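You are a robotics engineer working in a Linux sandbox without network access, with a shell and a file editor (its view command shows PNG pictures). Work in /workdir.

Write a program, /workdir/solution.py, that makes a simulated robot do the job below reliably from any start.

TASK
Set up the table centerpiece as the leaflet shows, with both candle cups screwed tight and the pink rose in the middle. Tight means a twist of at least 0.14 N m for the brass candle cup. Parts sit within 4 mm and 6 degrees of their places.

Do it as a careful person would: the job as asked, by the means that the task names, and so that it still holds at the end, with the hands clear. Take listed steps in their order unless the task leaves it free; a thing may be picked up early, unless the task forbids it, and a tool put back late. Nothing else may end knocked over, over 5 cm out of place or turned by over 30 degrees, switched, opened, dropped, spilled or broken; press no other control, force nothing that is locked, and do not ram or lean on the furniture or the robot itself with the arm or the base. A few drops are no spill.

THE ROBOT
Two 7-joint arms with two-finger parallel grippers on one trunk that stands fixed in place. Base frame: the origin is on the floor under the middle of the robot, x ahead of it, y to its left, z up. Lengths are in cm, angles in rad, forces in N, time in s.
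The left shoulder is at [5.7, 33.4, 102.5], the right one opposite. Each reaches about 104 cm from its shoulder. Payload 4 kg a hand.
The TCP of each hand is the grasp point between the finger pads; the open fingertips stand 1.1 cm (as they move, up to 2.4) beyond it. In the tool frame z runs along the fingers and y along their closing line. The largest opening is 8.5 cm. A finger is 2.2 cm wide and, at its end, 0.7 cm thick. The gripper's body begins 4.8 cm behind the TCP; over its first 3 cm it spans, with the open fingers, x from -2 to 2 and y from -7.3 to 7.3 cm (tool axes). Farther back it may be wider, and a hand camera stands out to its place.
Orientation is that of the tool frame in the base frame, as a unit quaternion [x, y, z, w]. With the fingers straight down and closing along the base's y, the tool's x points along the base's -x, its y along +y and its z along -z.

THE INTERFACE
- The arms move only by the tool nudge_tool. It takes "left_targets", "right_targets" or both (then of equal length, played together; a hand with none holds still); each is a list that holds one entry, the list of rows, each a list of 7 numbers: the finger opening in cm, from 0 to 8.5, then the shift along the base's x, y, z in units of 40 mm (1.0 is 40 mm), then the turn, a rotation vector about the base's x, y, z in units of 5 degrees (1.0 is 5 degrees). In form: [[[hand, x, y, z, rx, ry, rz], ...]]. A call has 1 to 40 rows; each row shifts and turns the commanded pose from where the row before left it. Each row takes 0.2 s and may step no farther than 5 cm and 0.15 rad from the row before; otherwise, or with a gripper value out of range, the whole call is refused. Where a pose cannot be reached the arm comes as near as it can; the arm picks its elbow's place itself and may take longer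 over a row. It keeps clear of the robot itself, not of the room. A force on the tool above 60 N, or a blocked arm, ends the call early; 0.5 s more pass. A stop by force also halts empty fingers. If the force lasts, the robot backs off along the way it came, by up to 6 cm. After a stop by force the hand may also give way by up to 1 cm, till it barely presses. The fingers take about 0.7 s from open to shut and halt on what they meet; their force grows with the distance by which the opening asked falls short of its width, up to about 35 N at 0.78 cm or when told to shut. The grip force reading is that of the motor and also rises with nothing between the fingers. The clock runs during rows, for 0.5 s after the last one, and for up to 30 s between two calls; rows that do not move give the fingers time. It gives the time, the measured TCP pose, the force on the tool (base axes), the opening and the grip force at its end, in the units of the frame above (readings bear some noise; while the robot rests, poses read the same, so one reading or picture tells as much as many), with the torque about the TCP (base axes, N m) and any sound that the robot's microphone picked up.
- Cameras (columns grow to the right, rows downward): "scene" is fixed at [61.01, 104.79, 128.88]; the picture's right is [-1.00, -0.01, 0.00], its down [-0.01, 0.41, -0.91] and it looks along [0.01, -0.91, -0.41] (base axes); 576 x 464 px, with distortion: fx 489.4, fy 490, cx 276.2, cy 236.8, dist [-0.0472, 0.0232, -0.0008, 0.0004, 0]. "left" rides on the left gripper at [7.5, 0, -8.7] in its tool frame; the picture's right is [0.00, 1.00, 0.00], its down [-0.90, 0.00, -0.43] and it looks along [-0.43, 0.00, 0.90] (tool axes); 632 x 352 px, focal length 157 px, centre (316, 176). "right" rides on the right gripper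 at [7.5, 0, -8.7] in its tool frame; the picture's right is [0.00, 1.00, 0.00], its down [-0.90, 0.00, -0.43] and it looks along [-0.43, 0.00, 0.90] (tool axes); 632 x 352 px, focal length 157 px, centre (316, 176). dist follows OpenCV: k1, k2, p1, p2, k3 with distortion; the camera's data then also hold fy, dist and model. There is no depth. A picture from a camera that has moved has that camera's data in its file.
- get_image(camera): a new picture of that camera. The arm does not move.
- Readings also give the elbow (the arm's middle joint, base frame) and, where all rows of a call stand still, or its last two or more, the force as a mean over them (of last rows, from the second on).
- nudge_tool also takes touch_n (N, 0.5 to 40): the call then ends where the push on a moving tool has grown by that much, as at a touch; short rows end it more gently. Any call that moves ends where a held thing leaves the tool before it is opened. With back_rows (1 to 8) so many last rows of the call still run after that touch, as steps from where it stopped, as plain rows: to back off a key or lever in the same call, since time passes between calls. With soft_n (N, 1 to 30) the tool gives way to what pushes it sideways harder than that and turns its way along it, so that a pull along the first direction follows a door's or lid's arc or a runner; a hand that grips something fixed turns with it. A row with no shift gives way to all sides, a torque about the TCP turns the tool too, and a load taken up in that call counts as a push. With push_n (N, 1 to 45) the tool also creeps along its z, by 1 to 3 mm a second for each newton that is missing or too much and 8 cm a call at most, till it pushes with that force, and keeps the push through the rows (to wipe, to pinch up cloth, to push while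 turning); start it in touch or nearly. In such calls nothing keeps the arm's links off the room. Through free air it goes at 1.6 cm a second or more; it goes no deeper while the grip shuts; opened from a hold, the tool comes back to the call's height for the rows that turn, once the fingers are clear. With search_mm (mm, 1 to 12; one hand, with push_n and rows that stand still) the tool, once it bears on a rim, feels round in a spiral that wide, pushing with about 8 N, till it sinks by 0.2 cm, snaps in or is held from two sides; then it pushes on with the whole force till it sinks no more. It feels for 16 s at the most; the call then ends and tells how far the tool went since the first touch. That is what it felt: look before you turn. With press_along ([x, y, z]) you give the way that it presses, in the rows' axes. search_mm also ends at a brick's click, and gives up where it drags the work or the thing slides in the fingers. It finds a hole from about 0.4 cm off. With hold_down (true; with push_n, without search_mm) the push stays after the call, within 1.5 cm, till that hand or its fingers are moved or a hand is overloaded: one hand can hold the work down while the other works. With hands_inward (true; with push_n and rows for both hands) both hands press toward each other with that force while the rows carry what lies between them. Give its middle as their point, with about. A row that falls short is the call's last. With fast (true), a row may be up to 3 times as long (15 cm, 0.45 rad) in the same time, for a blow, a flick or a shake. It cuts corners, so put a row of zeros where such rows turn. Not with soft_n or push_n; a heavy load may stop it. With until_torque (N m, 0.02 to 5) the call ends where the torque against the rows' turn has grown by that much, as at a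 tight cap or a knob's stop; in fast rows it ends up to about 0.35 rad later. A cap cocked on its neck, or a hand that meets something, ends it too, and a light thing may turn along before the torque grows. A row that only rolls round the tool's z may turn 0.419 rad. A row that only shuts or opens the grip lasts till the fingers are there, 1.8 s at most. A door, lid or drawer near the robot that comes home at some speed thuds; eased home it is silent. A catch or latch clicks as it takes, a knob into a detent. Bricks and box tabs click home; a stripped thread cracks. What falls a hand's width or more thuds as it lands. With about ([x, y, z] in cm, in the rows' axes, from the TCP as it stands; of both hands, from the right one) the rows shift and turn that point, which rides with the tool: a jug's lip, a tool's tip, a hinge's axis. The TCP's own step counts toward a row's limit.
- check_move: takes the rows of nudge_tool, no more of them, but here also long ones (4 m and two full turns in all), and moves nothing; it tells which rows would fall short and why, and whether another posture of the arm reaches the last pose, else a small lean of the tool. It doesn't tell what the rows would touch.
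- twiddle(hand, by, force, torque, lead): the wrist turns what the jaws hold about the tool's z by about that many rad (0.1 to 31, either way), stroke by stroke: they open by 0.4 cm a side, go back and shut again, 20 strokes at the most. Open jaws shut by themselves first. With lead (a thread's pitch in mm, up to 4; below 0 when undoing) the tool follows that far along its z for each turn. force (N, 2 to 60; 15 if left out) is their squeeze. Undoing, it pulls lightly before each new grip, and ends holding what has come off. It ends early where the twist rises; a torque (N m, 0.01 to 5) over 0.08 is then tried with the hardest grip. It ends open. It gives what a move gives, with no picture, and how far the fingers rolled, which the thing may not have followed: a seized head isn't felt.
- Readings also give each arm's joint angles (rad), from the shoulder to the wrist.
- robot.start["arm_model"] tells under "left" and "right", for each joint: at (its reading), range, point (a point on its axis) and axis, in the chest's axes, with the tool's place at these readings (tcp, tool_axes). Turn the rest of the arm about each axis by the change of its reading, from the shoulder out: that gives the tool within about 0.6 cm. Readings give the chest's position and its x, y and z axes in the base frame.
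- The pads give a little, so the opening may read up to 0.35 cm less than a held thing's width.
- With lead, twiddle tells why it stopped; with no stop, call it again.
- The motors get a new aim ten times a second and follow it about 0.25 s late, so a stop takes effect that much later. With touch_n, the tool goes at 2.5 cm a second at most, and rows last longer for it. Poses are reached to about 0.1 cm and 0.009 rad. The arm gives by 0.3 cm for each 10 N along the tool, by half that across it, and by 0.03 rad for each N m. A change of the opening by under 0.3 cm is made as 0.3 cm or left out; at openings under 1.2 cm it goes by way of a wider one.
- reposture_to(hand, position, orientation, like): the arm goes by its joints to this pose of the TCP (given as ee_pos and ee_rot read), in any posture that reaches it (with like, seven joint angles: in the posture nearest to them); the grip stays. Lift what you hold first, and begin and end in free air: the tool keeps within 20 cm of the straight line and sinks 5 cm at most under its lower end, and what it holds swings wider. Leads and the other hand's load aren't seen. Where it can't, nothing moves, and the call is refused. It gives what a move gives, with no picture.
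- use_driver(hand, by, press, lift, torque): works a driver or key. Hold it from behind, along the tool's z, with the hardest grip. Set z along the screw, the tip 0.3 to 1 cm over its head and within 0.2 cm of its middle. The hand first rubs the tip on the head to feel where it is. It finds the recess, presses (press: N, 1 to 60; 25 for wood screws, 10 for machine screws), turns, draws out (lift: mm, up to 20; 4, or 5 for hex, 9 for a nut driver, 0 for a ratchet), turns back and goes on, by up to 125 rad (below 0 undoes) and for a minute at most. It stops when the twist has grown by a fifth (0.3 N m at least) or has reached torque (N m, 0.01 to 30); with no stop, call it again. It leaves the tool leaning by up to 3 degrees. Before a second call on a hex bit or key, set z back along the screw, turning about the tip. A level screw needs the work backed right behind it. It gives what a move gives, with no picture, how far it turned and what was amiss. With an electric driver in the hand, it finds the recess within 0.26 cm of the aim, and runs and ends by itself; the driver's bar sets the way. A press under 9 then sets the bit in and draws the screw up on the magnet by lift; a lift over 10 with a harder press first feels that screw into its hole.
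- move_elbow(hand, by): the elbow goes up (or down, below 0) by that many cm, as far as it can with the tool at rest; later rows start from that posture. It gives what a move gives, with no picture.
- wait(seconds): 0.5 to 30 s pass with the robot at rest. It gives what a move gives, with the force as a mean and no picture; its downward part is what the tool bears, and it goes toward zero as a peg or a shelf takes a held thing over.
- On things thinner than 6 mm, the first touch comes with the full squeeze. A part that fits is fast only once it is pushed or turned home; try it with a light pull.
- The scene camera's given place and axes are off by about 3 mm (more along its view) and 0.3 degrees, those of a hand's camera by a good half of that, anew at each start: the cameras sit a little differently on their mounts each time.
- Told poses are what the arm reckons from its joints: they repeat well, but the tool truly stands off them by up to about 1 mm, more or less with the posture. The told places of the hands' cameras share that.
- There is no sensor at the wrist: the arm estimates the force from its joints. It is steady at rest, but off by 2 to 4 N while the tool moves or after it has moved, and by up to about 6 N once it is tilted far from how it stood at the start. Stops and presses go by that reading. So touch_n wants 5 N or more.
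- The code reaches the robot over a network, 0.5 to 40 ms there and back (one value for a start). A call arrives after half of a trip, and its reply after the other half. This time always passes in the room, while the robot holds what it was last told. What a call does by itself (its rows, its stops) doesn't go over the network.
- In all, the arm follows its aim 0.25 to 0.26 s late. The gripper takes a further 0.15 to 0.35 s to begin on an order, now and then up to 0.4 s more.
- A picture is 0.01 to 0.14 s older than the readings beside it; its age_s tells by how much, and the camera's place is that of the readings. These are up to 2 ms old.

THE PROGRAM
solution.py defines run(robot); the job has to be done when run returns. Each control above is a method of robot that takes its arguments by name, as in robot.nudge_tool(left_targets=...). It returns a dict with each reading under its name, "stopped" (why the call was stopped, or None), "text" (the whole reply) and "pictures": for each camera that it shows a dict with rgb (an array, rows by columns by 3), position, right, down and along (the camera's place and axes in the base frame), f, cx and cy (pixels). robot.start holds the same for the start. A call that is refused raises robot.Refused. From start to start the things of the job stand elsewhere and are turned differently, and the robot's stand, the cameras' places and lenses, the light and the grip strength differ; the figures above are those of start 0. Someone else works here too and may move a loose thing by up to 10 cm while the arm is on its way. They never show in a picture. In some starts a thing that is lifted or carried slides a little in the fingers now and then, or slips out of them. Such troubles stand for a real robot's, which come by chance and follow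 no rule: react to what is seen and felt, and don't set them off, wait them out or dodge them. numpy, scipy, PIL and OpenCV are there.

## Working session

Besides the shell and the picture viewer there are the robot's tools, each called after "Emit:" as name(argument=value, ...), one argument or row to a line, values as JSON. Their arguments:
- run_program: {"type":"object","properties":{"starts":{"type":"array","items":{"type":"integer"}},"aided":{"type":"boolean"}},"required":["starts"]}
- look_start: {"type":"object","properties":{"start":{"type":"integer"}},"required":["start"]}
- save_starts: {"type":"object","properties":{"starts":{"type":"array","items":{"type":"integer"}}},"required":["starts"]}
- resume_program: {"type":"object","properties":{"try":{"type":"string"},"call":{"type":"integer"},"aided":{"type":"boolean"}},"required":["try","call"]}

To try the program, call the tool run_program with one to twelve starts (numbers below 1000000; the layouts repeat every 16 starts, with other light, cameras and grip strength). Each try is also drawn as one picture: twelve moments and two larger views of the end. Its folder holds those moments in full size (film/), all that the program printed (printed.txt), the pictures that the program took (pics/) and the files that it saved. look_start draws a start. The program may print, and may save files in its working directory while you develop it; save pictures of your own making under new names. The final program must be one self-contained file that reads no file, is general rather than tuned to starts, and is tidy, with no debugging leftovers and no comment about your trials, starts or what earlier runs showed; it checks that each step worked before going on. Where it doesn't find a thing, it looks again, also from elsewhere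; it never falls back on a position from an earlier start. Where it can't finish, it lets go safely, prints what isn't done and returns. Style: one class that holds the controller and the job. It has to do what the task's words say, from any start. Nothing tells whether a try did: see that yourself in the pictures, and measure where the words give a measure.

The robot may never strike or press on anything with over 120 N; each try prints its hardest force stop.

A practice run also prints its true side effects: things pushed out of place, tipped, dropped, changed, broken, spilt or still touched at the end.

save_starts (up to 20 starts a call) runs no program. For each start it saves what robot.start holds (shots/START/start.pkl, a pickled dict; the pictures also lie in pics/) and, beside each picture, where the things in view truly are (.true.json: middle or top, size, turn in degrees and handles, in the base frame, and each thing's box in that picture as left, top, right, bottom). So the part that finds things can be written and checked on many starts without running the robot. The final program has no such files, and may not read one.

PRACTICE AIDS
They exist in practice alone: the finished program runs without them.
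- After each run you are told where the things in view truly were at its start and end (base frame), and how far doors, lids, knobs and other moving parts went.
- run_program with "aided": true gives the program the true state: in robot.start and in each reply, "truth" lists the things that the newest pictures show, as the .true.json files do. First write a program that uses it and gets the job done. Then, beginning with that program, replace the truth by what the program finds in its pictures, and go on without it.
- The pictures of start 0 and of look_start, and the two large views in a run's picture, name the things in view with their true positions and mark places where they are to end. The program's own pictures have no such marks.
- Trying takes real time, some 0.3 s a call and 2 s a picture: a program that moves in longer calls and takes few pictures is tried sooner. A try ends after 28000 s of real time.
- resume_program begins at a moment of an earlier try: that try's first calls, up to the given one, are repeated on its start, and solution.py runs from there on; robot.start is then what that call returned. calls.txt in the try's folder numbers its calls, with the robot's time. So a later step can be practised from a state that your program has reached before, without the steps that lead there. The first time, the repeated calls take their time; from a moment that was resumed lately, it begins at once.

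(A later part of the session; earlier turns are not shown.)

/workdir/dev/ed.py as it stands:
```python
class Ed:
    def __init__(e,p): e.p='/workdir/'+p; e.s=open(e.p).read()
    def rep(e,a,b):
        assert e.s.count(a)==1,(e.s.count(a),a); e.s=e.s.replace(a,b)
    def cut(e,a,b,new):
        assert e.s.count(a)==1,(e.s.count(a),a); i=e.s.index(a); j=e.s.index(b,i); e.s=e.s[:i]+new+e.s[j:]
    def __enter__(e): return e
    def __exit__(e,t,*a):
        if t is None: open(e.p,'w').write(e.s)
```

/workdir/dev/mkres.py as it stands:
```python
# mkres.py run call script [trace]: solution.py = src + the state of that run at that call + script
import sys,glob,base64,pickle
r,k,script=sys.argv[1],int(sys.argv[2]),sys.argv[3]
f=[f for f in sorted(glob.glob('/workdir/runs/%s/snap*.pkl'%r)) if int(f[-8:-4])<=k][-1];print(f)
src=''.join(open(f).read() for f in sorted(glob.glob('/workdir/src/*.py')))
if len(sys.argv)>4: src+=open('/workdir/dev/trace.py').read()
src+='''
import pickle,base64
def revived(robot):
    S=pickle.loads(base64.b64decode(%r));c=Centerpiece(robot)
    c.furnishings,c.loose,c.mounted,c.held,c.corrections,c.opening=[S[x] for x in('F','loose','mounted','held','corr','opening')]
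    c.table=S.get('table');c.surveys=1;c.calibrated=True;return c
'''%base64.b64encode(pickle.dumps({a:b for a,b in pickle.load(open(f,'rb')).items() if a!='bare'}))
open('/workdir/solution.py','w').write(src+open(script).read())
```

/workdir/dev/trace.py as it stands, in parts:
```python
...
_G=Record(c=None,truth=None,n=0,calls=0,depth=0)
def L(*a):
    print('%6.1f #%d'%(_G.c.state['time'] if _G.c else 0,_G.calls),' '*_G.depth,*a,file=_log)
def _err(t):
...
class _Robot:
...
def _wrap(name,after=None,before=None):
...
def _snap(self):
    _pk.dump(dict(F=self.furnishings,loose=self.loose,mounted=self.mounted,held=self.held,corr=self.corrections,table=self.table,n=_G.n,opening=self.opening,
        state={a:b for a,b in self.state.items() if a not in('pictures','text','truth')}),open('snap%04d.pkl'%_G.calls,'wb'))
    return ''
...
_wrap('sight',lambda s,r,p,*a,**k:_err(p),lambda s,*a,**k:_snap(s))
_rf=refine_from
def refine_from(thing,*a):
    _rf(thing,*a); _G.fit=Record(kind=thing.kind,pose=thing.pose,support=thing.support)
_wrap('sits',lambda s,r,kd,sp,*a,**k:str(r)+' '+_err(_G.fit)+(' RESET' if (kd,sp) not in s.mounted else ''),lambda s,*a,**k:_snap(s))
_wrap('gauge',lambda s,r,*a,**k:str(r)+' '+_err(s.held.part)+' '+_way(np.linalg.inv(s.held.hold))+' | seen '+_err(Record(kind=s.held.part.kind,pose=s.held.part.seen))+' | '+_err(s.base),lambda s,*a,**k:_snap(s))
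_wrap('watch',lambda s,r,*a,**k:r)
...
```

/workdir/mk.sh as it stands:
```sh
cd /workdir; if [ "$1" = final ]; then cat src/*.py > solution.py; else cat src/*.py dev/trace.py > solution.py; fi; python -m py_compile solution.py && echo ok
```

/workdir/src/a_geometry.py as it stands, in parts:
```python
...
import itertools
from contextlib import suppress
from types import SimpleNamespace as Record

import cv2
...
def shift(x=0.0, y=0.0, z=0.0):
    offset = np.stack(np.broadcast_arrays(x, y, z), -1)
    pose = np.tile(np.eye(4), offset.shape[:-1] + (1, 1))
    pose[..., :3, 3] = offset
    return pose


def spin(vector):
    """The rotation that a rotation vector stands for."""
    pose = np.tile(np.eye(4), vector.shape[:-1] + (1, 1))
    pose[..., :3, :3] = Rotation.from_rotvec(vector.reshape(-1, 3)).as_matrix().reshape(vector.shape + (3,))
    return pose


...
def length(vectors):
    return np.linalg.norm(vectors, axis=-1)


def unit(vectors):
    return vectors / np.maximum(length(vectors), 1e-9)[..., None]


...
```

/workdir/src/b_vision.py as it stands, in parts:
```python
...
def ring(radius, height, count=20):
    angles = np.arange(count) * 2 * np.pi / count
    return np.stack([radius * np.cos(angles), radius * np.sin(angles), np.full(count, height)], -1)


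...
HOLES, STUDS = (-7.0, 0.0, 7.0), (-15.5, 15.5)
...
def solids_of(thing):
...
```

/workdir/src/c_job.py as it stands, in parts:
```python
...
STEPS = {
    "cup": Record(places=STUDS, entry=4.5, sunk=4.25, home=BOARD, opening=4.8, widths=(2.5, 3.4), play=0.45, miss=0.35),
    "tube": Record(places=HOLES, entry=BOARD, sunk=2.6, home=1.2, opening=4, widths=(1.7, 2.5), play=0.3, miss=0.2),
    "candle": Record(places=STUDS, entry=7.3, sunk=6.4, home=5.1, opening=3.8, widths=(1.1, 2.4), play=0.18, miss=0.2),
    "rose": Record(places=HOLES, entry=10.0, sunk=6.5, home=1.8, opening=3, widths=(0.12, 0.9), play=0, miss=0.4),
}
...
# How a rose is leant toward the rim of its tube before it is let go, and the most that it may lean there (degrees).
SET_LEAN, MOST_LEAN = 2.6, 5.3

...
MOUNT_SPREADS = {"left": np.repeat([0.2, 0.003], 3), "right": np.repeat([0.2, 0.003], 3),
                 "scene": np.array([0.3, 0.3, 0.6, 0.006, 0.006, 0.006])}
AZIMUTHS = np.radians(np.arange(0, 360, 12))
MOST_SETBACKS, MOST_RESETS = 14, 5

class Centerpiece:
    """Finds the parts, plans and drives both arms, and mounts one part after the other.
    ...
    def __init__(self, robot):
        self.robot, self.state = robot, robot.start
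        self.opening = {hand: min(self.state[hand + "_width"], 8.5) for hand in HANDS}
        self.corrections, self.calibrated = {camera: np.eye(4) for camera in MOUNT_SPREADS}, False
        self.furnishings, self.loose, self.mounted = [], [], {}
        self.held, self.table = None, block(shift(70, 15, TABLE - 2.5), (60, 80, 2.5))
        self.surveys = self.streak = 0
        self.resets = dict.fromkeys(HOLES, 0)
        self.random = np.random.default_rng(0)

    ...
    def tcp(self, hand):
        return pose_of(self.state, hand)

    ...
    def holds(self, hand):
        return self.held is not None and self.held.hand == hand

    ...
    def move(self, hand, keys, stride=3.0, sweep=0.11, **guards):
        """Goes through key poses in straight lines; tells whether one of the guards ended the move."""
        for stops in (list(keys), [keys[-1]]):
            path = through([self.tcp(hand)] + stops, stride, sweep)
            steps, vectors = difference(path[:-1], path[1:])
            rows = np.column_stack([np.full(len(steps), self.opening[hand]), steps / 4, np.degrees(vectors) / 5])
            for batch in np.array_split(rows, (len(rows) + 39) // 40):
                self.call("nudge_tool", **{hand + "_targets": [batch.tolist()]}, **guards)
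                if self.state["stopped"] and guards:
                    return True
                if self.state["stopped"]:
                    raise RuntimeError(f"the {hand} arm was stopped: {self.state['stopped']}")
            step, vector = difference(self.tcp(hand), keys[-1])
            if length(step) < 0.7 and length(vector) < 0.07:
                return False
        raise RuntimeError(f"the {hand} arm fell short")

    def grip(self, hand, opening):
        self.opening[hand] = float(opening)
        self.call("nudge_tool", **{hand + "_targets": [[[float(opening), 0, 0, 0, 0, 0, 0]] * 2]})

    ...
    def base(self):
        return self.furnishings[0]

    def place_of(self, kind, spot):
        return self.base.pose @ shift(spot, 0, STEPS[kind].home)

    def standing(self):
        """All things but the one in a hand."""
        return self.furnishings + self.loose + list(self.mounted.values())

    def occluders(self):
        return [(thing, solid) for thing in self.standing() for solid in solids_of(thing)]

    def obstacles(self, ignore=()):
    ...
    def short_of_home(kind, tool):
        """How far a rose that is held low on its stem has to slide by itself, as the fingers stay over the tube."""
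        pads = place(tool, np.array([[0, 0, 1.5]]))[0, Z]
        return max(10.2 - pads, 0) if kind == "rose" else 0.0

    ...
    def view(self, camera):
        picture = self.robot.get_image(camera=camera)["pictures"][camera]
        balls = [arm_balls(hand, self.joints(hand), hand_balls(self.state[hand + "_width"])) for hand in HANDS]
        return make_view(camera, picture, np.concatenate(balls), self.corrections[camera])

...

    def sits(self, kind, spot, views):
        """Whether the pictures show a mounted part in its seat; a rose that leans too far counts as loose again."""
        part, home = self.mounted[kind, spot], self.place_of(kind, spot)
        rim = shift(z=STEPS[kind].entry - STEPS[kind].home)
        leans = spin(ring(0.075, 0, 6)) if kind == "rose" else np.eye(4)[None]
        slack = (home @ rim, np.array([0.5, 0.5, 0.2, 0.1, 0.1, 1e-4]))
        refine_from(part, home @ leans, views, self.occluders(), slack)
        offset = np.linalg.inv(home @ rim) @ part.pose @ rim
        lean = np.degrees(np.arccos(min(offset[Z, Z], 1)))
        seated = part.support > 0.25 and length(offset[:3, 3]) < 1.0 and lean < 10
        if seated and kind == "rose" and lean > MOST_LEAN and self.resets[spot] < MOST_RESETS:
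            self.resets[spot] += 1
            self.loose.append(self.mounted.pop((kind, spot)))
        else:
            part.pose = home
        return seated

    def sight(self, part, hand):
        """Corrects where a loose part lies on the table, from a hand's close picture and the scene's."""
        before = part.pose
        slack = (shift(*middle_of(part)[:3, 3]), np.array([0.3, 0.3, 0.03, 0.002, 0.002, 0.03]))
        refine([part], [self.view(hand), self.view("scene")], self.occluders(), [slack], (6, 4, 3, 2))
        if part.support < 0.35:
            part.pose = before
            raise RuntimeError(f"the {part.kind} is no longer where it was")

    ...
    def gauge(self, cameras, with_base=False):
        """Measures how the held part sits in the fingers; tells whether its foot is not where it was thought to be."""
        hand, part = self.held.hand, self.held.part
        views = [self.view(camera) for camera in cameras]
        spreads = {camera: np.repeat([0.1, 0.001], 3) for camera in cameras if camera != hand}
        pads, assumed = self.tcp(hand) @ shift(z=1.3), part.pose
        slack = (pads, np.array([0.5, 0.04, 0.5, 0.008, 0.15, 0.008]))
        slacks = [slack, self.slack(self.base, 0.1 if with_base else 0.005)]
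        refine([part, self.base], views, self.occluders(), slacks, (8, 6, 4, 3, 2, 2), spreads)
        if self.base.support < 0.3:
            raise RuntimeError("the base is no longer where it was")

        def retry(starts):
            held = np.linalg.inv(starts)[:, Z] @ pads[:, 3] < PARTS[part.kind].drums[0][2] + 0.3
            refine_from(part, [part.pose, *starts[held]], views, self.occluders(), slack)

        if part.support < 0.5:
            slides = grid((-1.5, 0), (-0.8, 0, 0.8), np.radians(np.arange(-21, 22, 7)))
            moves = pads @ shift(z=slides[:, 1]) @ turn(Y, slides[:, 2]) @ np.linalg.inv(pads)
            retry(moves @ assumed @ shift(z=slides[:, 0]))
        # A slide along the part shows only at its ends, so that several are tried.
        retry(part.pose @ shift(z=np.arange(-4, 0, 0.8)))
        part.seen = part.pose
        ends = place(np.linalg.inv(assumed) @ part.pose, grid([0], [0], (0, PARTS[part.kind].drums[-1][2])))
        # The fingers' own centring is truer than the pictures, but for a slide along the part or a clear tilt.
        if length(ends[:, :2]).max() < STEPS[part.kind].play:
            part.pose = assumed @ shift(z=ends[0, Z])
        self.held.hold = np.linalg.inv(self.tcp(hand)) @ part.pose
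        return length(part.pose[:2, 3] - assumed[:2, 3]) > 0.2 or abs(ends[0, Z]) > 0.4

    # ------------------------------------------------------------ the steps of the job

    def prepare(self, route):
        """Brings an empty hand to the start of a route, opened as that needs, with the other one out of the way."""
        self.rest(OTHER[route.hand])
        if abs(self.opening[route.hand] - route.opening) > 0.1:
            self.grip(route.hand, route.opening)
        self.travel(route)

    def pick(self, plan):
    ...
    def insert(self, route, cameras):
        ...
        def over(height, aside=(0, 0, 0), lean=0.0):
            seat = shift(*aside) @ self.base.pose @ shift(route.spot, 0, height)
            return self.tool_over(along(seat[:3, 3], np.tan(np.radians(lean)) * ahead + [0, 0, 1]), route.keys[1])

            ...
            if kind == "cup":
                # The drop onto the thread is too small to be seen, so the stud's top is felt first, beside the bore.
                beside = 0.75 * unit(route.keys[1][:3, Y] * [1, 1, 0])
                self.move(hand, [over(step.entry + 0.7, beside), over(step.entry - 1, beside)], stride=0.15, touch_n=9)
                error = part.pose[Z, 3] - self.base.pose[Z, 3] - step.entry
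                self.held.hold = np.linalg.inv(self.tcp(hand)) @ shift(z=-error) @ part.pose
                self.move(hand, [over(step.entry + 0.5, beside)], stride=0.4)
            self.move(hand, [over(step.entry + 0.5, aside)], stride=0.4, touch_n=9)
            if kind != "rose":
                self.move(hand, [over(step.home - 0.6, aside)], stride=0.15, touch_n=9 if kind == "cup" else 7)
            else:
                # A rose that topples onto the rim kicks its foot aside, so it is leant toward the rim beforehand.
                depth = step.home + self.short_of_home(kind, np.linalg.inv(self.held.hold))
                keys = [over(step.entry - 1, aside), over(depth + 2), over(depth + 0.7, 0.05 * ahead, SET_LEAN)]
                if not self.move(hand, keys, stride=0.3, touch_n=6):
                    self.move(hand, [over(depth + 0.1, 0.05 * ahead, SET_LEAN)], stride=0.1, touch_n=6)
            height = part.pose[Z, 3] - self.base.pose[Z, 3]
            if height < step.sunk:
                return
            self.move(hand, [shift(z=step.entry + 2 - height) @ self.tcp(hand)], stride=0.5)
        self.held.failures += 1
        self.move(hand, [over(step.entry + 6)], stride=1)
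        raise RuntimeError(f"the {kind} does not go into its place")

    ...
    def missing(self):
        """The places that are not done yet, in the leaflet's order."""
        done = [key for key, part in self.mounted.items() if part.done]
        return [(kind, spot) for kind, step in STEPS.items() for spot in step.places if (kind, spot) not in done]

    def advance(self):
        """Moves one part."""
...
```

```bash
cd /workdir/dev && python - <<'EOF'
from ed import *
with Ed('src/c_job.py') as e:
    e.rep('''            if length(step) < 0.7 and length(vector) < 0.07:
                return False
''','''            if length(step) < 0.7 and length(vector) < 0.07:
                return False
            if "touch_n" in guards:
                return True
''')
    e.rep('''"""Goes through key poses in straight lines; tells whether one of the guards ended the move."""''',
          '''"""Goes through key poses in straight lines; with guards, tells whether the tool was held up on the way."""''')
    e.rep("SET_LEAN, MOST_LEAN = 2.6, 5.3","SET_LEAN, MOST_LEAN = 2.6, 5.2")
    e.rep('''        self.resets = dict.fromkeys(HOLES, 0)
''','''        self.bad_leans = {spot: [] for spot in HOLES}
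''')
    e.cut('''    def sits(self, kind, spot, views):''','''    def sight(self''','''    def sits(self, kind, spot, views):
        """Whether the pictures show a mounted part in its seat; a rose that leans too far counts as loose again."""
        part, home = self.mounted[kind, spot], self.place_of(kind, spot)
        views, solids = [copy(view) for view in views], self.occluders(self.mounted.get(("tube", spot)))
        rim, spreads = shift(z=STEPS[kind].entry - STEPS[kind].home), np.array([0.5, 0.5, 0.2, 0.1, 0.1, 1e-4])
        leans = spin(ring(0.075, 0, 6)) if kind == "rose" else np.eye(4)[None]
        refine_from(part, home @ leans, views, solids, (home @ rim, spreads))
        refine([part, copy(self.base)], views, solids, [(part.pose @ rim, spreads), self.slack(self.base, 0.1)],
               (2, 2, 2), dict.fromkeys(MOUNT_SPREADS, DRIFT))
        offset = np.linalg.inv(home @ rim) @ part.pose @ rim
        lean = np.degrees(np.arccos(min(offset[Z, Z], 1)))
        seated = part.support > 0.25 and length(offset[:3, 3]) < 1.0 and lean < 10
        if seated and kind == "rose" and lean > MOST_LEAN and len(self.bad_leans[spot]) < MOST_RESETS:
            self.bad_leans[spot].append(unit(part.pose[:3, Z] * [1, 1, 0]))
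            self.loose.append(self.mounted.pop((kind, spot)))
        else:
            part.pose, part.lean = home, lean
        return seated

''')
    e.rep('''    def occluders(self):
        return [(thing, solid) for thing in self.standing() for solid in solids_of(thing)]
''','''    def occluders(self, seen_through=None):
        return [(thing, solid) for thing in self.standing() if thing is not seen_through for solid in solids_of(thing)]
''')
    e.rep('''AZIMUTHS = ''','''DRIFT = np.repeat([0.1, 0.001], 3)
AZIMUTHS = ''')
    e.rep("MOST_SETBACKS, MOST_RESETS = 14, 5","MOST_SETBACKS, MOST_RESETS = 14, 7")
    e.rep('''        spreads = {camera: np.repeat([0.1, 0.001], 3) for camera in cameras if camera != hand}
        pads, assumed = self.tcp(hand) @ shift(z=1.3), part.pose
        slack = (pads, np.array([0.5, 0.04, 0.5, 0.008, 0.15, 0.008]))
''','''        spreads = {camera: DRIFT for camera in cameras if camera != hand}
        pads, assumed = self.tcp(hand) @ shift(z=1.3), part.pose
        slack = (pads, IN_FINGERS)
''')
    e.rep('''DRIFT = np.repeat([0.1, 0.001], 3)
''','''DRIFT, IN_FINGERS = np.repeat([0.1, 0.001], 3), np.array([0.5, 0.04, 0.5, 0.008, 0.15, 0.008])
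''')
    e.cut('''            if kind != "rose":
                self.move(hand, [over(step.home - 0.6''','''            height = part.pose[Z, 3] - self.base.pose[Z, 3]''','''            if kind != "rose":
                self.move(hand, [over(step.home - 0.6, aside)], stride=0.15, touch_n=9 if kind == "cup" else 7)
            else:
                depth = step.home + self.short_of_home(kind, np.linalg.inv(self.held.hold))
                if not self.move(hand, [over(step.entry - 1, aside), over(depth + 1.5)], stride=0.3, touch_n=6):
                    # A rose that topples onto the rim kicks its foot aside, so it is leant toward the rim beforehand.
                    foot = self.tube_offset(route.spot, cameras) + 0.05 * ahead
                    self.move(hand, [over(depth + 0.7, foot, SET_LEAN)], stride=0.2, touch_n=6)
                    self.move(hand, [over(depth + 0.1, foot, SET_LEAN)], stride=0.1, touch_n=6)
''')
    e.rep('''    # ------------------------------------------------------------ the steps of the job
''','''    def tube_offset(self, spot, cameras):
        """Measures a held rose and the tube round it in the same pictures; gives how far aside to set its foot."""
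        hand, rose = self.held.hand, self.held.part
        home, views = self.place_of("tube", spot), [self.view(camera) for camera in cameras]
        tube = Record(kind="tube", pose=home)
        slacks = [(self.tcp(hand) @ shift(z=1.3), IN_FINGERS / 4), (home, np.array([0.3, 0.3, 0.05, 2e-3, 2e-3, 1e-4]))]
        refine([rose, tube], views, self.occluders(self.mounted["tube", spot]), slacks, (3, 2, 2),
               {camera: DRIFT for camera in cameras if camera != hand})
        self.held.hold = np.linalg.inv(self.tcp(hand)) @ rose.pose
        # Where a rose leant too far the last time, its foot stood too far the other way.
        return (tube.pose[:3, 3] - home[:3, 3]) * [1, 1, 0] + 0.1 * sum(self.bad_leans[spot][-1:])

    # ------------------------------------------------------------ the steps of the job
''')
with Ed('src/a_geometry.py') as e:
    e.rep("from contextlib import suppress\n","from contextlib import suppress\nfrom copy import copy\n")
with Ed('dev/trace.py') as e:
    e.rep('''_rf=refine_from
def refine_from(thing,*a):
    _rf(thing,*a); _G.fit=Record(kind=thing.kind,pose=thing.pose,support=thing.support)
''','''_rf=refine
def refine(things,*a,**k):
    r=_rf(things,*a,**k); thing=things[0]; _G.fit=Record(kind=thing.kind,pose=thing.pose,support=thing.support); _G.fit2=Record(kind=things[-1].kind,pose=things[-1].pose,support=things[-1].support); return r
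_wrap('tube_offset',lambda s,r,*a,**k:str(r)+' '+_err(_G.fit)+' | '+_err(_G.fit2),lambda s,*a,**k:_snap(s))
''')
    e.rep("+' | seen '+_err(Record(kind=s.held.part.kind,pose=s.held.part.seen))","")
with Ed('src/c_job.py') as e: e.rep("        part.seen = part.pose\n","")
EOF
grep -n "copy(self.base)" -B8 -A3 ../src/c_job.py | head -5; cat > ex6.py <<'EOF'

def run(robot):
    _G.c=c=revived(_Robot(robot));out=[]
    try:
        for i in range(N):
            if i:
                spot=HOLES[i%3];c.bad_leans[spot]=[];part=c.mounted.pop(('rose',spot));c.loose.append(part);part.pose=fits.get(spot,part.pose)
            else: fits={}
            while c.missing():
                before=set(c.mounted);c.advance()
                T=[u for u in _G.truth if 'silk' in u['name']];u=min(T,key=lambda u:length(u['centre'][:2]-_G.fit.pose[:2,3]))
                out.append('%.1f/%d'%(np.degrees(np.arccos(_G.fit.pose[2,2])),u['tilt']))
                for k in set(c.mounted)-before: fits[k[1]]=_G.fit.pose
            out.append('|')
    except Exception: print(_tb.format_exc()[-700:])
    print(*out)
N=24
EOF
cd ..; python dev/mkres.py 036_start20 562 dev/ex6.py trace
```

```text
594-
595-    def sits(self, kind, spot, views):
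596-        """Whether the pictures show a mounted part in its seat; a rose that leans too far counts as loose again."""
597-        part, home = self.mounted[kind, spot], self.place_of(kind, spot)
598-        views, solids = [copy(view) for view in views], self.occluders(self.mounted.get(("tube", spot)))
/workdir/runs/036_start20/snap0559.pkl
```

Emit:
resume_program(
  try="036_start20",
  call=562,
  aided=true,
)

```text
start 20: the program ran to its end; ended at 2164 s after 959 calls; force stops 0; side effects: none; picture: runs/038_start20/film.png
truly, at the start (base frame, cm): centerpiece base middle [64.3, 26.2, 76.2], turned -135.0 degrees; glass tube vase middle [80.8, 21.1, 78.4], turned -82.0 degrees; white silk rose middle [32.7, 24.6, 75.2], turned 127.0 degrees; glass tube vase middle [53.7, 38.5, 78.4], turned -115.0 degrees; pink silk rose middle [59.9, 6.9, 75.2], turned -99.0 degrees; glass tube vase middle [69.2, 49.9, 78.4], turned -129.0 degrees; white silk rose middle [42.8, 7.0, 83.4], turned -60.0 degrees; red taper candle middle [90.8, 40.2, 82.7], turned -134.0 degrees; red taper candle middle [52.0, -3.7, 82.7], turned -140.0 degrees; brass candle cup middle [96.3, 53.0, 75.8], turned 80.0 degrees; brass candle cup middle [47.6, 26.9, 75.8], turned -161.0 degrees; rose holder middle [45.2, 4.3, 75.8], turned -140.0 degrees
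truly, at the end (base frame, cm): centerpiece base middle [64.2, 26.1, 76.2], turned -135.0 degrees; glass tube vase middle [69.1, 31.1, 79.6], turned -72.0 degrees; white silk rose middle [59.6, 20.7, 84.6], turned 36.0 degrees; glass tube vase middle [64.2, 26.1, 79.6], turned -129.0 degrees; pink silk rose middle [64.5, 25.6, 84.6], turned 107.0 degrees; glass tube vase middle [59.3, 21.1, 79.6], turned -157.0 degrees; white silk rose middle [69.6, 30.7, 84.6], turned 92.0 degrees; red taper candle middle [53.3, 15.1, 86.6], turned 174.0 degrees; red taper candle middle [75.1, 37.0, 86.6], turned -107.0 degrees; brass candle cup middle [75.2, 37.1, 79.5], turned 124.0 degrees; brass candle cup middle [53.3, 15.1, 79.5], turned -164.0 degrees; centerpiece leaflet middle [82.1, 2.9, 87.3], turned -135.0 degrees; rose holder middle [45.2, 4.3, 75.8], turned -140.0 degrees; vase holder middle [83.4, 47.6, 75.8], turned -134.0 degrees
6.4/7 3.4/4 | 2.7/3 | 3.9/4 | 3.5/4 | 3.7/4 | 3.9/4 | 2.5/3 | 3.9/4 | 4.2/5 | 2.8/3 | 3.9/4 | 3.7/5 | 3.1/4 | 3.3/4 | 3.1/4 | 2.5/3 | 4.2/5 | 3.8/5 | 3.0/4 | 3.8/4 | 3.4/4 | 2.7/3 | 3.6/4 | 2.9/4 |
```

```bash
cd /workdir/dev && sed -i 's/SET_LEAN, MOST_LEAN = 2.6, 5.2/SET_LEAN, MOST_LEAN = 2.6, 5.0/' ../src/c_job.py && cat > drop.py <<'EOF'

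# practice only: lets go of some parts during their first lift, to exercise the recovery
MOST_SETBACKS=12
_mv=Centerpiece.move
_D=Record(rng=None,left=None)
def _move(self,hand,keys,stride=3.0,**k):
    if _D.rng is None:
        _D.rng=np.random.default_rng(int(abs(self.robot.start['left_ee_pos'][0]*1e4+self.robot.start['right_joint angles'][0]*1e6))+SEED);_D.left=dict(DROPS)
    if self.holds(hand) and stride==1.5 and not k and _D.left.get(self.held.part.kind,0) and not getattr(self.held.part,'dropped',0) and _D.rng.random()<.75:
        _D.left[self.held.part.kind]-=1;h=_D.rng.uniform(0,5)
        _mv(self,hand,[shift(z=h)@self.tcp(hand)],stride=1.5)
        L('DROP',_err(self.held.part),'h%.1f'%(h+4))
        self.state=self.robot.nudge_tool(**{hand+'_targets':[[[4.5,0,0,.1,0,0,0]]*3]})
        self.grip(hand,0)
    return _mv(self,hand,keys,stride,**k)
Centerpiece.move=_move
EOF
cd ..; sh mk.sh; cat dev/drop.py >> solution.py; echo "DROPS={'cup':1,'tube':1,'candle':1,'rose':1};SEED=0" >> solution.py
```

```text
ok
```

Emit:
run_program(
  starts=[32,33,35,36,37,39,40,43,45,46],
  aided=true,
)

```text
start 32: the program ran to its end; ended at 1755 s after 1123 calls; force stops 0; side effects: cp rose2 on the floor; picture: runs/039_start32/film.png
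truly, at the start (base frame, cm): centerpiece base middle [69.8, 19.5, 76.2], turned -136.0 degrees; glass tube vase middle [78.2, 41.9, 78.4], turned -158.0 degrees; white silk rose middle [39.0, 12.1, 75.2], turned 118.0 degrees; glass tube vase middle [88.4, 17.8, 78.4], turned -162.0 degrees; pink silk rose middle [66.5, -6.1, 75.2], turned -159.0 degrees; glass tube vase middle [91.6, 48.4, 78.4], turned 101.0 degrees; white silk rose middle [48.7, 1.1, 83.4], turned -57.0 degrees; red taper candle middle [97.6, 31.8, 82.7], turned -135.0 degrees; red taper candle middle [58.4, -9.1, 82.7], turned -137.0 degrees; brass candle cup middle [66.5, 33.9, 75.8], turned 83.0 degrees; brass candle cup middle [57.6, 21.6, 75.8], turned -134.0 degrees; rose holder middle [51.2, -1.5, 75.8], turned -137.0 degrees
truly, at the end (base frame, cm): centerpiece base middle [69.7, 19.6, 76.2], turned -137.0 degrees; glass tube vase middle [64.7, 14.7, 79.6], turned 173.0 degrees; white silk rose middle [75.2, 23.9, 84.6], turned -94.0 degrees; glass tube vase middle [69.7, 19.5, 79.6], turned -165.0 degrees; pink silk rose middle [69.9, 19.0, 84.6], turned 10.0 degrees; glass tube vase middle [74.8, 24.3, 79.6], turned 61.0 degrees; red taper candle middle [58.5, 8.9, 86.6], turned -175.0 degrees; red taper candle middle [81.0, 30.2, 86.6], turned -45.0 degrees; brass candle cup middle [81.0, 30.2, 79.5], turned 170.0 degrees; brass candle cup middle [58.5, 8.9, 79.5], turned -163.0 degrees; rose holder middle [51.2, -1.5, 75.8], turned -137.0 degrees
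Setback: the cup slipped out of the fingers.
Setback: the tube slipped out of the fingers.
Setback: the candle slipped out of the fingers.
Setback: the rose slipped out of the fingers.
Setback: no rose is in sight.
Setback: no rose is in sight.
Setback: no rose can be brought to its place.
Setback: no rose is in sight.
Setback: no rose can be brought to its place.
Setback: no rose is in sight.
Setback: no rose is in sight.
Setback: no rose can be brought to its place.
Not done, counted from the middle of the base: the rose at -7.0 cm.
t=1755 calls=1123

start 33: the program ran to its end; ended at 2071 s after 1357 calls; force stops 0; side effects: none; picture: runs/039_start33/film.png
truly, at the start (base frame, cm): centerpiece base middle [67.3, 8.5, 76.2], turned -135.0 degrees; glass tube vase middle [67.2, 31.7, 78.4], turned -79.0 degrees; white silk rose middle [39.7, 6.3, 75.2], turned -66.0 degrees; glass tube vase middle [101.8, 25.2, 78.4], turned 49.0 degrees; pink silk rose middle [69.6, -6.2, 75.8], turned -21.0 degrees; glass tube vase middle [79.7, 6.9, 78.4], turned 57.0 degrees; white silk rose middle [48.1, -11.8, 83.4], turned -60.0 degrees; red taper candle middle [96.7, 18.2, 82.7], turned -137.0 degrees; red taper candle middle [57.1, -22.6, 82.7], turned -140.0 degrees; brass candle cup middle [72.5, -5.7, 75.8], turned 46.0 degrees; brass candle cup middle [60.6, 15.6, 75.8], turned -152.0 degrees; rose holder middle [50.4, -14.5, 75.8], turned -140.0 degrees
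truly, at the end (base frame, cm): centerpiece base middle [67.3, 8.5, 76.2], turned -135.0 degrees; glass tube vase middle [67.2, 31.7, 78.4], turned -79.0 degrees; white silk rose middle [39.7, 6.3, 75.2], turned -66.0 degrees; glass tube vase middle [101.8, 25.2, 78.4], turned 49.0 degrees; pink silk rose middle [55.8, 19.8, 75.2], turned -46.0 degrees; glass tube vase middle [79.7, 6.9, 78.4], turned 57.0 degrees; white silk rose middle [48.1, -11.8, 83.4], turned -60.0 degrees; red taper candle middle [96.7, 18.2, 82.7], turned -137.0 degrees; red taper candle middle [57.1, -22.6, 82.7], turned -140.0 degrees; brass candle cup middle [78.4, 19.4, 79.5], turned 0.0 degrees; brass candle cup middle [59.6, 11.5, 76.1], turned 154.0 degrees; rose holder middle [50.4, -14.5, 75.8], turned -140.0 degrees
Setback: the cup slipped out of the fingers.
Setback: the rose slipped out of the fingers.
Setback: the rose is no longer where it was.
Setback: the rose slipped out of the fingers.
Setback: the rose slipped out of the fingers.
Setback: the rose slipped out of the fingers.
Setback: the rose is no longer where it was.
Setback: the rose is no longer where it was.
Setback: the rose is no longer where it was.
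Setback: the rose is no longer where it was.
Setback: the rose is no longer where it was.
Setback: the rose is no longer where it was.
Not done, counted from the middle of the base: the cup at -15.5 cm, the tube at -7.0 cm, the tube at +0.0 cm, the tube at +7.0 cm, the candle at -15.5 cm, the candle at +15.5 cm, the rose at -7.0 cm, the rose at +0.0 cm, the rose at +7.0 cm.
t=2071 calls=1357

start 35: the program ran to its end; ended at 1552 s after 980 calls; force stops 0; side effects: none; picture: runs/039_start35/film.png
truly, at the start (base frame, cm): centerpiece base middle [65.7, 12.0, 76.2], turned -137.0 degrees; glass tube vase middle [72.6, 45.0, 78.4], turned 6.0 degrees; white silk rose middle [45.3, 4.2, 75.2], turned 13.0 degrees; glass tube vase middle [85.7, 41.0, 78.4], turned -75.0 degrees; pink silk rose middle [53.0, -20.9, 75.2], turned -117.0 degrees; glass tube vase middle [72.6, 33.8, 78.4], turned -113.0 degrees; white silk rose middle [64.5, -12.7, 75.2], turned 119.0 degrees; red taper candle middle [91.2, 22.3, 82.7], turned -135.0 degrees; red taper candle middle [51.6, -14.1, 82.7], turned -135.0 degrees; brass candle cup middle [77.8, 9.5, 75.8], turned 116.0 degrees; brass candle cup middle [48.3, 12.4, 75.8], turned -155.0 degrees; rose holder middle [44.2, -6.7, 75.8], turned -135.0 degrees
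truly, at the end (base frame, cm): centerpiece base middle [65.6, 12.2, 76.2], turned -135.0 degrees; glass tube vase middle [72.6, 45.0, 78.4], turned 6.0 degrees; white silk rose middle [45.3, 4.2, 75.2], turned 13.0 degrees; glass tube vase middle [85.7, 41.0, 78.4], turned -75.0 degrees; pink silk rose middle [53.0, -20.9, 75.2], turned -117.0 degrees; glass tube vase middle [72.6, 33.8, 78.4], turned -113.0 degrees; white silk rose middle [64.5, -12.7, 75.2], turned 119.0 degrees; red taper candle middle [91.2, 22.3, 82.7], turned -135.0 degrees; red taper candle middle [51.6, -14.1, 82.7], turned -135.0 degrees; brass candle cup middle [61.3, 28.3, 76.1], turned 11.0 degrees; brass candle cup middle [54.7, 1.2, 79.5], turned 34.0 degrees; rose holder middle [44.2, -6.7, 75.8], turned -135.0 degrees
Setback: the cup slipped out of the fingers.
Setback: the fingers did not close on the cup.
Setback: the fingers did not close on the cup.
Setback: the fingers did not close on the cup.
Setback: the fingers did not close on the cup.
Setback: the fingers did not close on the cup.
Setback: the fingers did not close on the cup.
Setback: the fingers did not close on the cup.
Setback: the fingers did not close on the cup.
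Setback: the fingers did not close on the cup.
Setback: the cup does not go into its place.
Setback: the cup does not go into its place.
Not done, counted from the middle of the base: the cup at +15.5 cm, the tube at -7.0 cm, the tube at +0.0 cm, the tube at +7.0 cm, the candle at -15.5 cm, the candle at +15.5 cm, the rose at -7.0 cm, the rose at +0.0 cm, the rose at +7.0 cm.
t=1552 calls=980

start 36: the program did not end by itself; ended at 1465 s after 936 calls; force stops 0; side effects: cp rose0 on the floor; picture: runs/039_start36/film.png
truly, at the start (base frame, cm): centerpiece base middle [64.3, 26.2, 76.2], turned -135.0 degrees; glass tube vase middle [80.8, 21.1, 78.4], turned -82.0 degrees; white silk rose middle [32.7, 24.6, 75.2], turned 127.0 degrees; glass tube vase middle [53.7, 38.5, 78.4], turned -115.0 degrees; pink silk rose middle [59.9, 6.9, 75.2], turned -99.0 degrees; glass tube vase middle [69.2, 49.9, 78.4], turned -129.0 degrees; white silk rose middle [42.8, 7.0, 83.4], turned -60.0 degrees; red taper candle middle [90.8, 40.2, 82.7], turned -134.0 degrees; red taper candle middle [52.0, -3.7, 82.7], turned -140.0 degrees; brass candle cup middle [96.3, 53.0, 75.8], turned 80.0 degrees; brass candle cup middle [47.6, 26.9, 75.8], turned -161.0 degrees; rose holder middle [45.2, 4.3, 75.8], turned -140.0 degrees
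truly, at the end (base frame, cm): centerpiece base middle [64.0, 26.0, 76.2], turned -135.0 degrees; glass tube vase middle [69.0, 30.9, 79.6], turned -84.0 degrees; glass tube vase middle [64.0, 26.0, 79.6], turned -128.0 degrees; pink silk rose middle [64.5, 25.9, 84.6], turned 137.0 degrees; glass tube vase middle [59.1, 21.0, 79.6], turned -158.0 degrees; white silk rose middle [69.3, 30.5, 84.6], turned 0.0 degrees; red taper candle middle [53.0, 15.0, 86.6], turned 171.0 degrees; red taper candle middle [74.9, 36.9, 86.6], turned -14.0 degrees; brass candle cup middle [75.0, 37.0, 79.5], turned 124.0 degrees; brass candle cup middle [53.1, 15.0, 79.5], turned -154.0 degrees
Setback: the fingers did not close on the cup.
Setback: the tube slipped out of the fingers.
Setback: the candle slipped out of the fingers.
Setback: the left arm was stopped: stopped in row 3 (left hand): the held thing left the tool; the commanded pose is now the measured one.
Setback: the rose slipped out of the fingers.
Setback: no rose is in sight.
Setback: no rose is in sight.
Setback: no rose is in sight.
Setback: no rose is in sight.

start 37: the program ran to its end; ended at 4140 s after 2861 calls; force stops 0; side effects: none; picture: runs/039_start37/film.png
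truly, at the start (base frame, cm): centerpiece base middle [62.0, 24.6, 76.2], turned -135.0 degrees; glass tube vase middle [92.2, 41.7, 78.4], turned -106.0 degrees; white silk rose middle [34.2, 19.0, 75.2], turned -77.0 degrees; glass tube vase middle [52.4, 35.6, 78.4], turned 150.0 degrees; pink silk rose middle [54.8, 0.1, 75.2], turned 168.0 degrees; glass tube vase middle [78.6, 23.0, 78.4], turned 62.0 degrees; white silk rose middle [37.4, 5.6, 83.4], turned -45.0 degrees; red taper candle middle [90.0, 32.3, 82.7], turned -136.0 degrees; red taper candle middle [49.0, -2.5, 82.7], turned -125.0 degrees; brass candle cup middle [69.7, 13.5, 75.8], turned -66.0 degrees; brass candle cup middle [45.3, 28.3, 75.8], turned -114.0 degrees; rose holder middle [40.4, 3.6, 75.8], turned -125.0 degrees
truly, at the end (base frame, cm): centerpiece base middle [62.0, 24.6, 76.2], turned -134.0 degrees; glass tube vase middle [99.0, 41.8, 75.1], turned -87.0 degrees; white silk rose middle [67.7, 56.4, 75.2], turned -30.0 degrees; glass tube vase middle [66.9, 29.6, 79.6], turned 124.0 degrees; pink silk rose middle [54.8, -4.4, 75.2], turned 23.0 degrees; glass tube vase middle [61.9, 24.5, 79.6], turned 60.0 degrees; white silk rose middle [37.4, 5.6, 83.4], turned -45.0 degrees; red taper candle middle [74.4, 20.4, 81.5], turned 65.0 degrees; red taper candle middle [49.0, -2.5, 82.7], turned -125.0 degrees; brass candle cup middle [72.8, 35.6, 79.5], turned 12.0 degrees; brass candle cup middle [51.1, 13.5, 79.5], turned -143.0 degrees
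Setback: the cup slipped out of the fingers.
Setback: the cup is no longer where it was.
Setback: the tube slipped out of the fingers.
Setback: the candle slipped out of the fingers.
Setback: the rose slipped out of the fingers.
Setback: the rose is no longer where it was.
Setback: the rose is no longer where it was.
Setback: the rose is no longer where it was.
Setback: the rose is no longer where it was.
Setback: the rose is no longer where it was.
Setback: the fingers did not close on the candle.
Setback: the candle slipped out of the fingers.
Not done, counted from the middle of the base: the tube at -7.0 cm, the candle at -15.5 cm, the candle at +15.5 cm, the rose at -7.0 cm, the rose at +0.0 cm, the rose at +7.0 cm.
t=4140 calls=2861

start 39: the program did not end by itself; ended at 8526 s after 6274 calls; force stops 0; side effects: none; picture: runs/039_start39/film.png
truly, at the start (base frame, cm): centerpiece base middle [56.5, 23.8, 76.2], turned -119.0 degrees; glass tube vase middle [74.5, 19.1, 78.4], turned 128.0 degrees; white silk rose middle [28.7, 11.9, 83.4], turned -127.0 degrees; glass tube vase middle [77.9, 23.2, 78.4], turned 95.0 degrees; pink silk rose middle [65.3, 9.6, 75.2], turned -63.0 degrees; glass tube vase middle [91.6, 27.4, 78.4], turned 14.0 degrees; white silk rose middle [54.9, -9.3, 75.2], turned 23.0 degrees; red taper candle middle [84.9, 34.1, 82.7], turned -162.0 degrees; red taper candle middle [45.5, -0.8, 82.7], turned -127.0 degrees; brass candle cup middle [46.8, 33.7, 75.8], turned -51.0 degrees; brass candle cup middle [36.0, 25.8, 75.8], turned 49.0 degrees; rose holder middle [37.1, 5.6, 75.8], turned -127.0 degrees
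truly, at the end (base frame, cm): centerpiece base middle [56.3, 23.3, 76.2], turned -119.0 degrees; glass tube vase middle [56.4, 23.3, 79.6], turned 129.0 degrees; white silk rose middle [28.7, 11.9, 83.4], turned -127.0 degrees; glass tube vase middle [59.8, 29.3, 79.6], turned 71.0 degrees; pink silk rose middle [55.9, 47.2, 75.2], turned 134.0 degrees; glass tube vase middle [94.5, 32.4, 75.1], turned 166.0 degrees; white silk rose middle [54.9, -9.3, 75.2], turned 23.0 degrees; red taper candle middle [74.3, 26.9, 81.5], turned -160.0 degrees; red taper candle middle [45.5, -0.8, 82.7], turned -127.0 degrees; brass candle cup middle [64.0, 36.8, 79.5], turned -36.0 degrees; brass candle cup middle [48.7, 9.8, 79.5], turned 74.0 degrees; centerpiece leaflet middle [80.5, 2.9, 87.3], turned -135.0 degrees; vase holder middle [81.6, 44.1, 75.8], turned -162.0 degrees; rose holder middle [37.1, 5.6, 75.8], turned -127.0 degrees
Setback: the cup slipped out of the fingers.
Setback: the tube slipped out of the fingers.
Setback: the candle slipped out of the fingers.

start 40: the program ran to its end; ended at 1452 s after 958 calls; force stops 0; side effects: none; picture: runs/039_start40/film.png
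truly, at the start (base frame, cm): centerpiece base middle [63.0, 3.1, 76.2], turned -136.0 degrees; glass tube vase middle [82.2, 2.5, 78.4], turned -30.0 degrees; white silk rose middle [37.6, -6.5, 83.4], turned -142.0 degrees; glass tube vase middle [79.6, 7.9, 78.4], turned -167.0 degrees; pink silk rose middle [62.3, -14.4, 75.2], turned -51.0 degrees; glass tube vase middle [70.1, 21.1, 78.4], turned 161.0 degrees; white silk rose middle [41.9, -12.0, 83.4], turned -62.0 degrees; red taper candle middle [97.8, 17.6, 82.7], turned -123.0 degrees; red taper candle middle [50.7, -23.0, 82.7], turned -142.0 degrees; brass candle cup middle [43.1, 6.8, 75.8], turned 39.0 degrees; brass candle cup middle [62.4, 16.5, 75.8], turned -134.0 degrees; rose holder middle [44.2, -14.8, 75.8], turned -142.0 degrees; centerpiece leaflet middle [81.4, -18.9, 87.3], turned -136.0 degrees
truly, at the end (base frame, cm): centerpiece base middle [63.0, 3.3, 76.2], turned -136.0 degrees; glass tube vase middle [68.0, 8.2, 79.6], turned -34.0 degrees; white silk rose middle [68.5, 7.9, 84.6], turned -97.0 degrees; glass tube vase middle [63.0, 3.2, 79.6], turned -171.0 degrees; pink silk rose middle [63.5, 3.2, 84.6], turned -70.0 degrees; glass tube vase middle [58.0, -1.6, 79.6], turned 149.0 degrees; white silk rose middle [58.3, -2.0, 84.6], turned -21.0 degrees; red taper candle middle [51.8, -7.5, 86.6], turned 173.0 degrees; red taper candle middle [74.1, 14.0, 86.6], turned -49.0 degrees; brass candle cup middle [74.1, 14.0, 79.5], turned 93.0 degrees; brass candle cup middle [51.8, -7.5, 79.5], turned 48.0 degrees; rose holder middle [44.2, -14.8, 75.8], turned -142.0 degrees
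Setback: the cup slipped out of the fingers.
Setback: the tube slipped out of the fingers.
Setback: the candle slipped out of the fingers.
Setback: the rose slipped out of the fingers.
Setback: the rose slipped out of the fingers.
The centerpiece is set up.
t=1452 calls=958

start 43: the program ran to its end; ended at 1908 s after 1218 calls; force stops 0; side effects: cp tube2 broken; picture: runs/039_start43/film.png
truly, at the start (base frame, cm): centerpiece base middle [65.6, 7.4, 76.2], turned -135.0 degrees; glass tube vase middle [72.4, 29.8, 78.4], turned -71.0 degrees; white silk rose middle [28.7, 8.5, 75.2], turned 133.0 degrees; glass tube vase middle [60.2, 32.9, 78.4], turned -22.0 degrees; pink silk rose middle [70.2, -1.3, 75.2], turned -54.0 degrees; glass tube vase middle [53.4, 29.3, 78.4], turned 117.0 degrees; white silk rose middle [42.8, -4.8, 83.4], turned -54.0 degrees; red taper candle middle [90.2, 21.9, 82.7], turned -135.0 degrees; red taper candle middle [52.7, -14.6, 82.7], turned -135.0 degrees; brass candle cup middle [94.2, 37.9, 75.8], turned -66.0 degrees; brass candle cup middle [46.9, 10.0, 75.8], turned 62.0 degrees; rose holder middle [45.2, -7.2, 75.8], turned -135.0 degrees
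truly, at the end (base frame, cm): centerpiece base middle [65.6, 7.4, 76.2], turned -135.0 degrees; glass tube vase middle [70.6, 12.3, 79.6], turned -86.0 degrees; white silk rose middle [28.7, 8.5, 75.2], turned 133.0 degrees; glass tube vase middle [65.6, 7.4, 79.6], turned -49.0 degrees; pink silk rose middle [70.2, -1.3, 75.2], turned -54.0 degrees; white silk rose middle [42.8, -4.8, 83.4], turned -54.0 degrees; red taper candle middle [90.2, 21.9, 82.7], turned -135.0 degrees; red taper candle middle [52.7, -14.6, 82.7], turned -135.0 degrees; brass candle cup middle [76.6, 18.3, 79.5], turned -83.0 degrees; brass candle cup middle [54.7, -3.6, 79.5], turned 60.0 degrees; rose holder middle [45.2, -7.2, 75.8], turned -135.0 degrees
Setback: the cup slipped out of the fingers.
Setback: the tube slipped out of the fingers.
Setback: no tube is in sight.
Setback: no tube is in sight.
Setback: no tube is in sight.
Setback: no tube is in sight.
Setback: no tube is in sight.
Setback: no tube is in sight.
Setback: no tube is in sight.
Setback: no tube is in sight.
Setback: no tube is in sight.
Setback: no tube is in sight.
Not done, counted from the middle of the base: the tube at -7.0 cm, the candle at -15.5 cm, the candle at +15.5 cm, the rose at -7.0 cm, the rose at +0.0 cm, the rose at +7.0 cm.
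t=1908 calls=1218

start 45: the program did not end by itself; ended at 16594 s after 12828 calls; force stops 0; side effects: cp rose0 on the floor; picture: runs/039_start45/film.png
truly, at the start (base frame, cm): centerpiece base middle [66.2, 10.1, 76.2], turned -132.0 degrees; glass tube vase middle [97.4, 23.2, 78.4], turned 130.0 degrees; white silk rose middle [32.4, 1.8, 75.1], turned 149.0 degrees; glass tube vase middle [73.9, 32.2, 78.4], turned -10.0 degrees; pink silk rose middle [52.6, -21.7, 74.9], turned 102.0 degrees; glass tube vase middle [74.5, 1.7, 78.4], turned -136.0 degrees; white silk rose middle [43.5, -3.8, 83.4], turned -55.0 degrees; red taper candle middle [91.5, 31.6, 82.7], turned -127.0 degrees; red taper candle middle [53.6, -13.6, 82.7], turned -134.0 degrees; brass candle cup middle [58.9, 22.0, 75.8], turned 3.0 degrees; brass candle cup middle [45.4, 15.7, 75.8], turned -70.0 degrees; rose holder middle [46.1, -6.3, 75.8], turned -134.0 degrees
truly, at the end (base frame, cm): 
Setback: the cup slipped out of the fingers.
Setback: the tube slipped out of the fingers.
Setback: the candle slipped out of the fingers.
Setback: the tube slipped out of the fingers.
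Setback: the tube slipped out of the fingers.
Setback: the tube slipped out of the fingers.
Setback: the tube slipped out of the fingers.
Setback: the rose slipped out of the fingers.
Setback: the candle slipped out of the fingers.
Setback: the candle slipped out of the fingers.
Setback: the candle slipped out of the fingers.

start 46: the program ran to its end; ended at 1632 s after 1051 calls; force stops 0; side effects: cp rose2 on the floor; picture: runs/039_start46/film.png
truly, at the start (base frame, cm): centerpiece base middle [67.9, 8.5, 76.2], turned -135.0 degrees; glass tube vase middle [68.7, 31.3, 78.4], turned 37.0 degrees; white silk rose middle [39.0, 6.1, 75.2], turned -80.0 degrees; glass tube vase middle [86.6, 23.4, 78.4], turned 87.0 degrees; pink silk rose middle [60.8, -9.9, 75.2], turned 64.0 degrees; glass tube vase middle [85.9, 7.4, 78.4], turned -155.0 degrees; white silk rose middle [46.2, -9.4, 83.4], turned -60.0 degrees; red taper candle middle [97.2, 17.6, 82.7], turned -143.0 degrees; red taper candle middle [55.3, -20.1, 82.7], turned -140.0 degrees; brass candle cup middle [72.9, 41.8, 75.8], turned -137.0 degrees; brass candle cup middle [55.0, 17.7, 75.8], turned 25.0 degrees; rose holder middle [48.5, -12.1, 75.8], turned -140.0 degrees
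truly, at the end (base frame, cm): centerpiece base middle [67.8, 8.6, 76.2], turned -135.0 degrees; glass tube vase middle [62.8, 3.7, 79.6], turned 10.0 degrees; white silk rose middle [73.1, 13.8, 84.6], turned 127.0 degrees; glass tube vase middle [67.8, 8.6, 79.6], turned 73.0 degrees; pink silk rose middle [68.3, 8.6, 84.6], turned 75.0 degrees; glass tube vase middle [72.7, 13.5, 79.6], turned -166.0 degrees; white silk rose middle [21.3, -29.2, 1.2], turned 112.0 degrees; red taper candle middle [56.8, -2.4, 86.6], turned 179.0 degrees; red taper candle middle [78.7, 19.5, 86.6], turned -63.0 degrees; brass candle cup middle [56.8, -2.4, 79.5], turned 160.0 degrees; brass candle cup middle [78.7, 19.6, 79.5], turned 174.0 degrees; rose holder middle [48.5, -12.1, 75.8], turned -140.0 degrees
Setback: the cup slipped out of the fingers.
Setback: the tube slipped out of the fingers.
Setback: the candle slipped out of the fingers.
Setback: the rose slipped out of the fingers.
Setback: no rose is in sight.
Setback: no rose can be brought to its place.
Setback: no rose can be brought to its place.
Setback: no rose can be brought to its place.
Setback: no rose can be brought to its place.
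Setback: no rose can be brought to its place.
Setback: no rose can be brought to its place.
Setback: no rose is in sight.
Not done, counted from the middle of the base: the rose at -7.0 cm.
t=1632 calls=1051
```

```bash
cd /workdir; grep -l "slipped\|left the tool" runs/02[4-9]_*/log.txt runs/031_*/log.txt runs/036_*/log.txt; for r in 031_start9 031_start14 036_start18; do echo $r; grep -m1 -B4 "! .*slipped" runs/$r/log.txt | sed 's/  */ /g' | cut -c1-200; done; echo; grep -m1 -B5 "! .*left the tool" runs/039_start36/log.txt | sed 's/  */ /g' | cut -c1-200;  grep -m1 -B4 "! .*did not close" runs/039_start36/log.txt | sed 's/  */ /g' | cut -c1-200
```

```text
runs/027_start7/log.txt
runs/031_start14/log.txt
runs/031_start9/log.txt
runs/036_start18/log.txt
031_start9
 479.4 #257 . l 10 {'touch_n': 9} [64.96 35.43 81.99] w4.00 F [-0.6 0.6 0.3] T [ 0.1 0.05 -0.11] 
 480.9 #258 . l 2 [64.97 35.37 82.03] w2.16 F [-1.1 0.8 0.5] T [-0.05 -0.06 -0.1 ] 
 483.4 #259 . l 6 [64.9 35.36 85.92] w2.16 F [-0.1 0.3 -1.2] T [ 0.06 0. -0.08] 
 484.7 #260 . l 4 [65.03 35.44 91.05] w0.00 F [-0.5 0.4 0. ] T [ 0.14 -0.07 -0.04] stopped in row 4 (left hand): the held thing left the tool; 
 484.7 #260 ! pick RuntimeError('the tube slipped out of the fingers') 
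031_start14
 890.9 #562 . l 2 [35.68 5.78 81.53] w3.00 F [-1. 1.1 -1.7] T [-0.16 -0.27 0.19] 
 893.4 #563 . l 10 {'touch_n': 9} [35.7 5.78 77.05] w3.00 F [ 1.1 0.4 -0.8] T [0.06 0.03 0.08] 
 894.9 #564 . l 2 [35.69 5.78 77.05] w0.39 F [ 0.6 0.3 -0.9] T [ 0.05 -0.02 0.09] 
 896.1 #565 . l 6 [35.72 5.77 80.05] w0.00 F [-0.3 1.2 -1.3] T [-0.27 -0.12 -0.05] stopped in row 5 (left hand): the held thing left the tool; 
 896.1 #565 ! pick RuntimeError('the rose slipped out of the fingers') 
036_start18
 87.0 #57 . l 10 {'touch_n': 9} [65.15 38.23 78.16] w4.82 F [ 0.4 2.2 -0.2] T [-0.38 0.15 0.22] 
 88.3 #58 . l 2 [65.17 38.21 78.19] w2.92 F [-0.3 1.6 -0.1] T [-0.19 0.05 0.15] 
 90.0 #59 . l 6 [65.18 38.21 82.27] w2.92 F [-1.1 -0.2 -1.2] T [ 0.03 -0.07 0.08] 
 91.3 #60 . l 4 [65.11 38.22 87.2 ] w0.00 F [-0.7 0.4 -1.4] T [ 0.05 -0.02 -0.06] stopped in row 4 (left hand): the held thing left the tool; 
 91.3 #60 ! pick RuntimeError('the cup slipped out of the fingers') 

 710.6 #414 . l 3 [51.31 -3.53 92.56] w4.49 F [-3.1 1.5 -2.2] T [-0.38 -0.5 -0.14] 
 712.1 #415 . l 2 [51.32 -3.53 92.58] w0.00 F [-2.5 1.3 0.9] T [-0.36 -0.42 0.05] 
 712.1 #415 ! pick RuntimeError('the candle slipped out of the fingers') 
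 712.1 #415 > survey 
 713.1 #416 . l 25 [51.27 -3.54 98.4 ] w0.00 F [-0.9 0.3 -0.1] T [-0.09 -0.23 -0.01] stopped in row 3 (left hand): the held thing left the tool; 
 713.1 #416 ! survey RuntimeError('the left arm was stopped: stopped in row 3 (left hand): the held thing left the tool; the commanded pose is now the measured one') 
 266.9 #140 . l 10 {'touch_n': 9} [47.42 26.69 78.03] w4.80 F [-2.1 -0.1 0.1] T [-0.07 -0.43 0.02] 
 268.6 #141 . l 2 [47.45 26.64 78.01] w0.00 F [-2.5 -1.5 -0.9] T [ 0.11 -0.42 -0.04] 
 270.3 #142 . l 2 [47.45 26.64 78.01] w4.87 F [-2.5 -1.4 -1.1] T [ 0.1 -0.42 -0.04] 
 271.6 #143 . l 4 [47.38 26.76 84.06] w4.87 F [-1.4 -0.1 -0.4] T [ 0.09 -0.21 -0.03] 
 271.6 #143 ! pick RuntimeError('the fingers did not close on the cup') 
```

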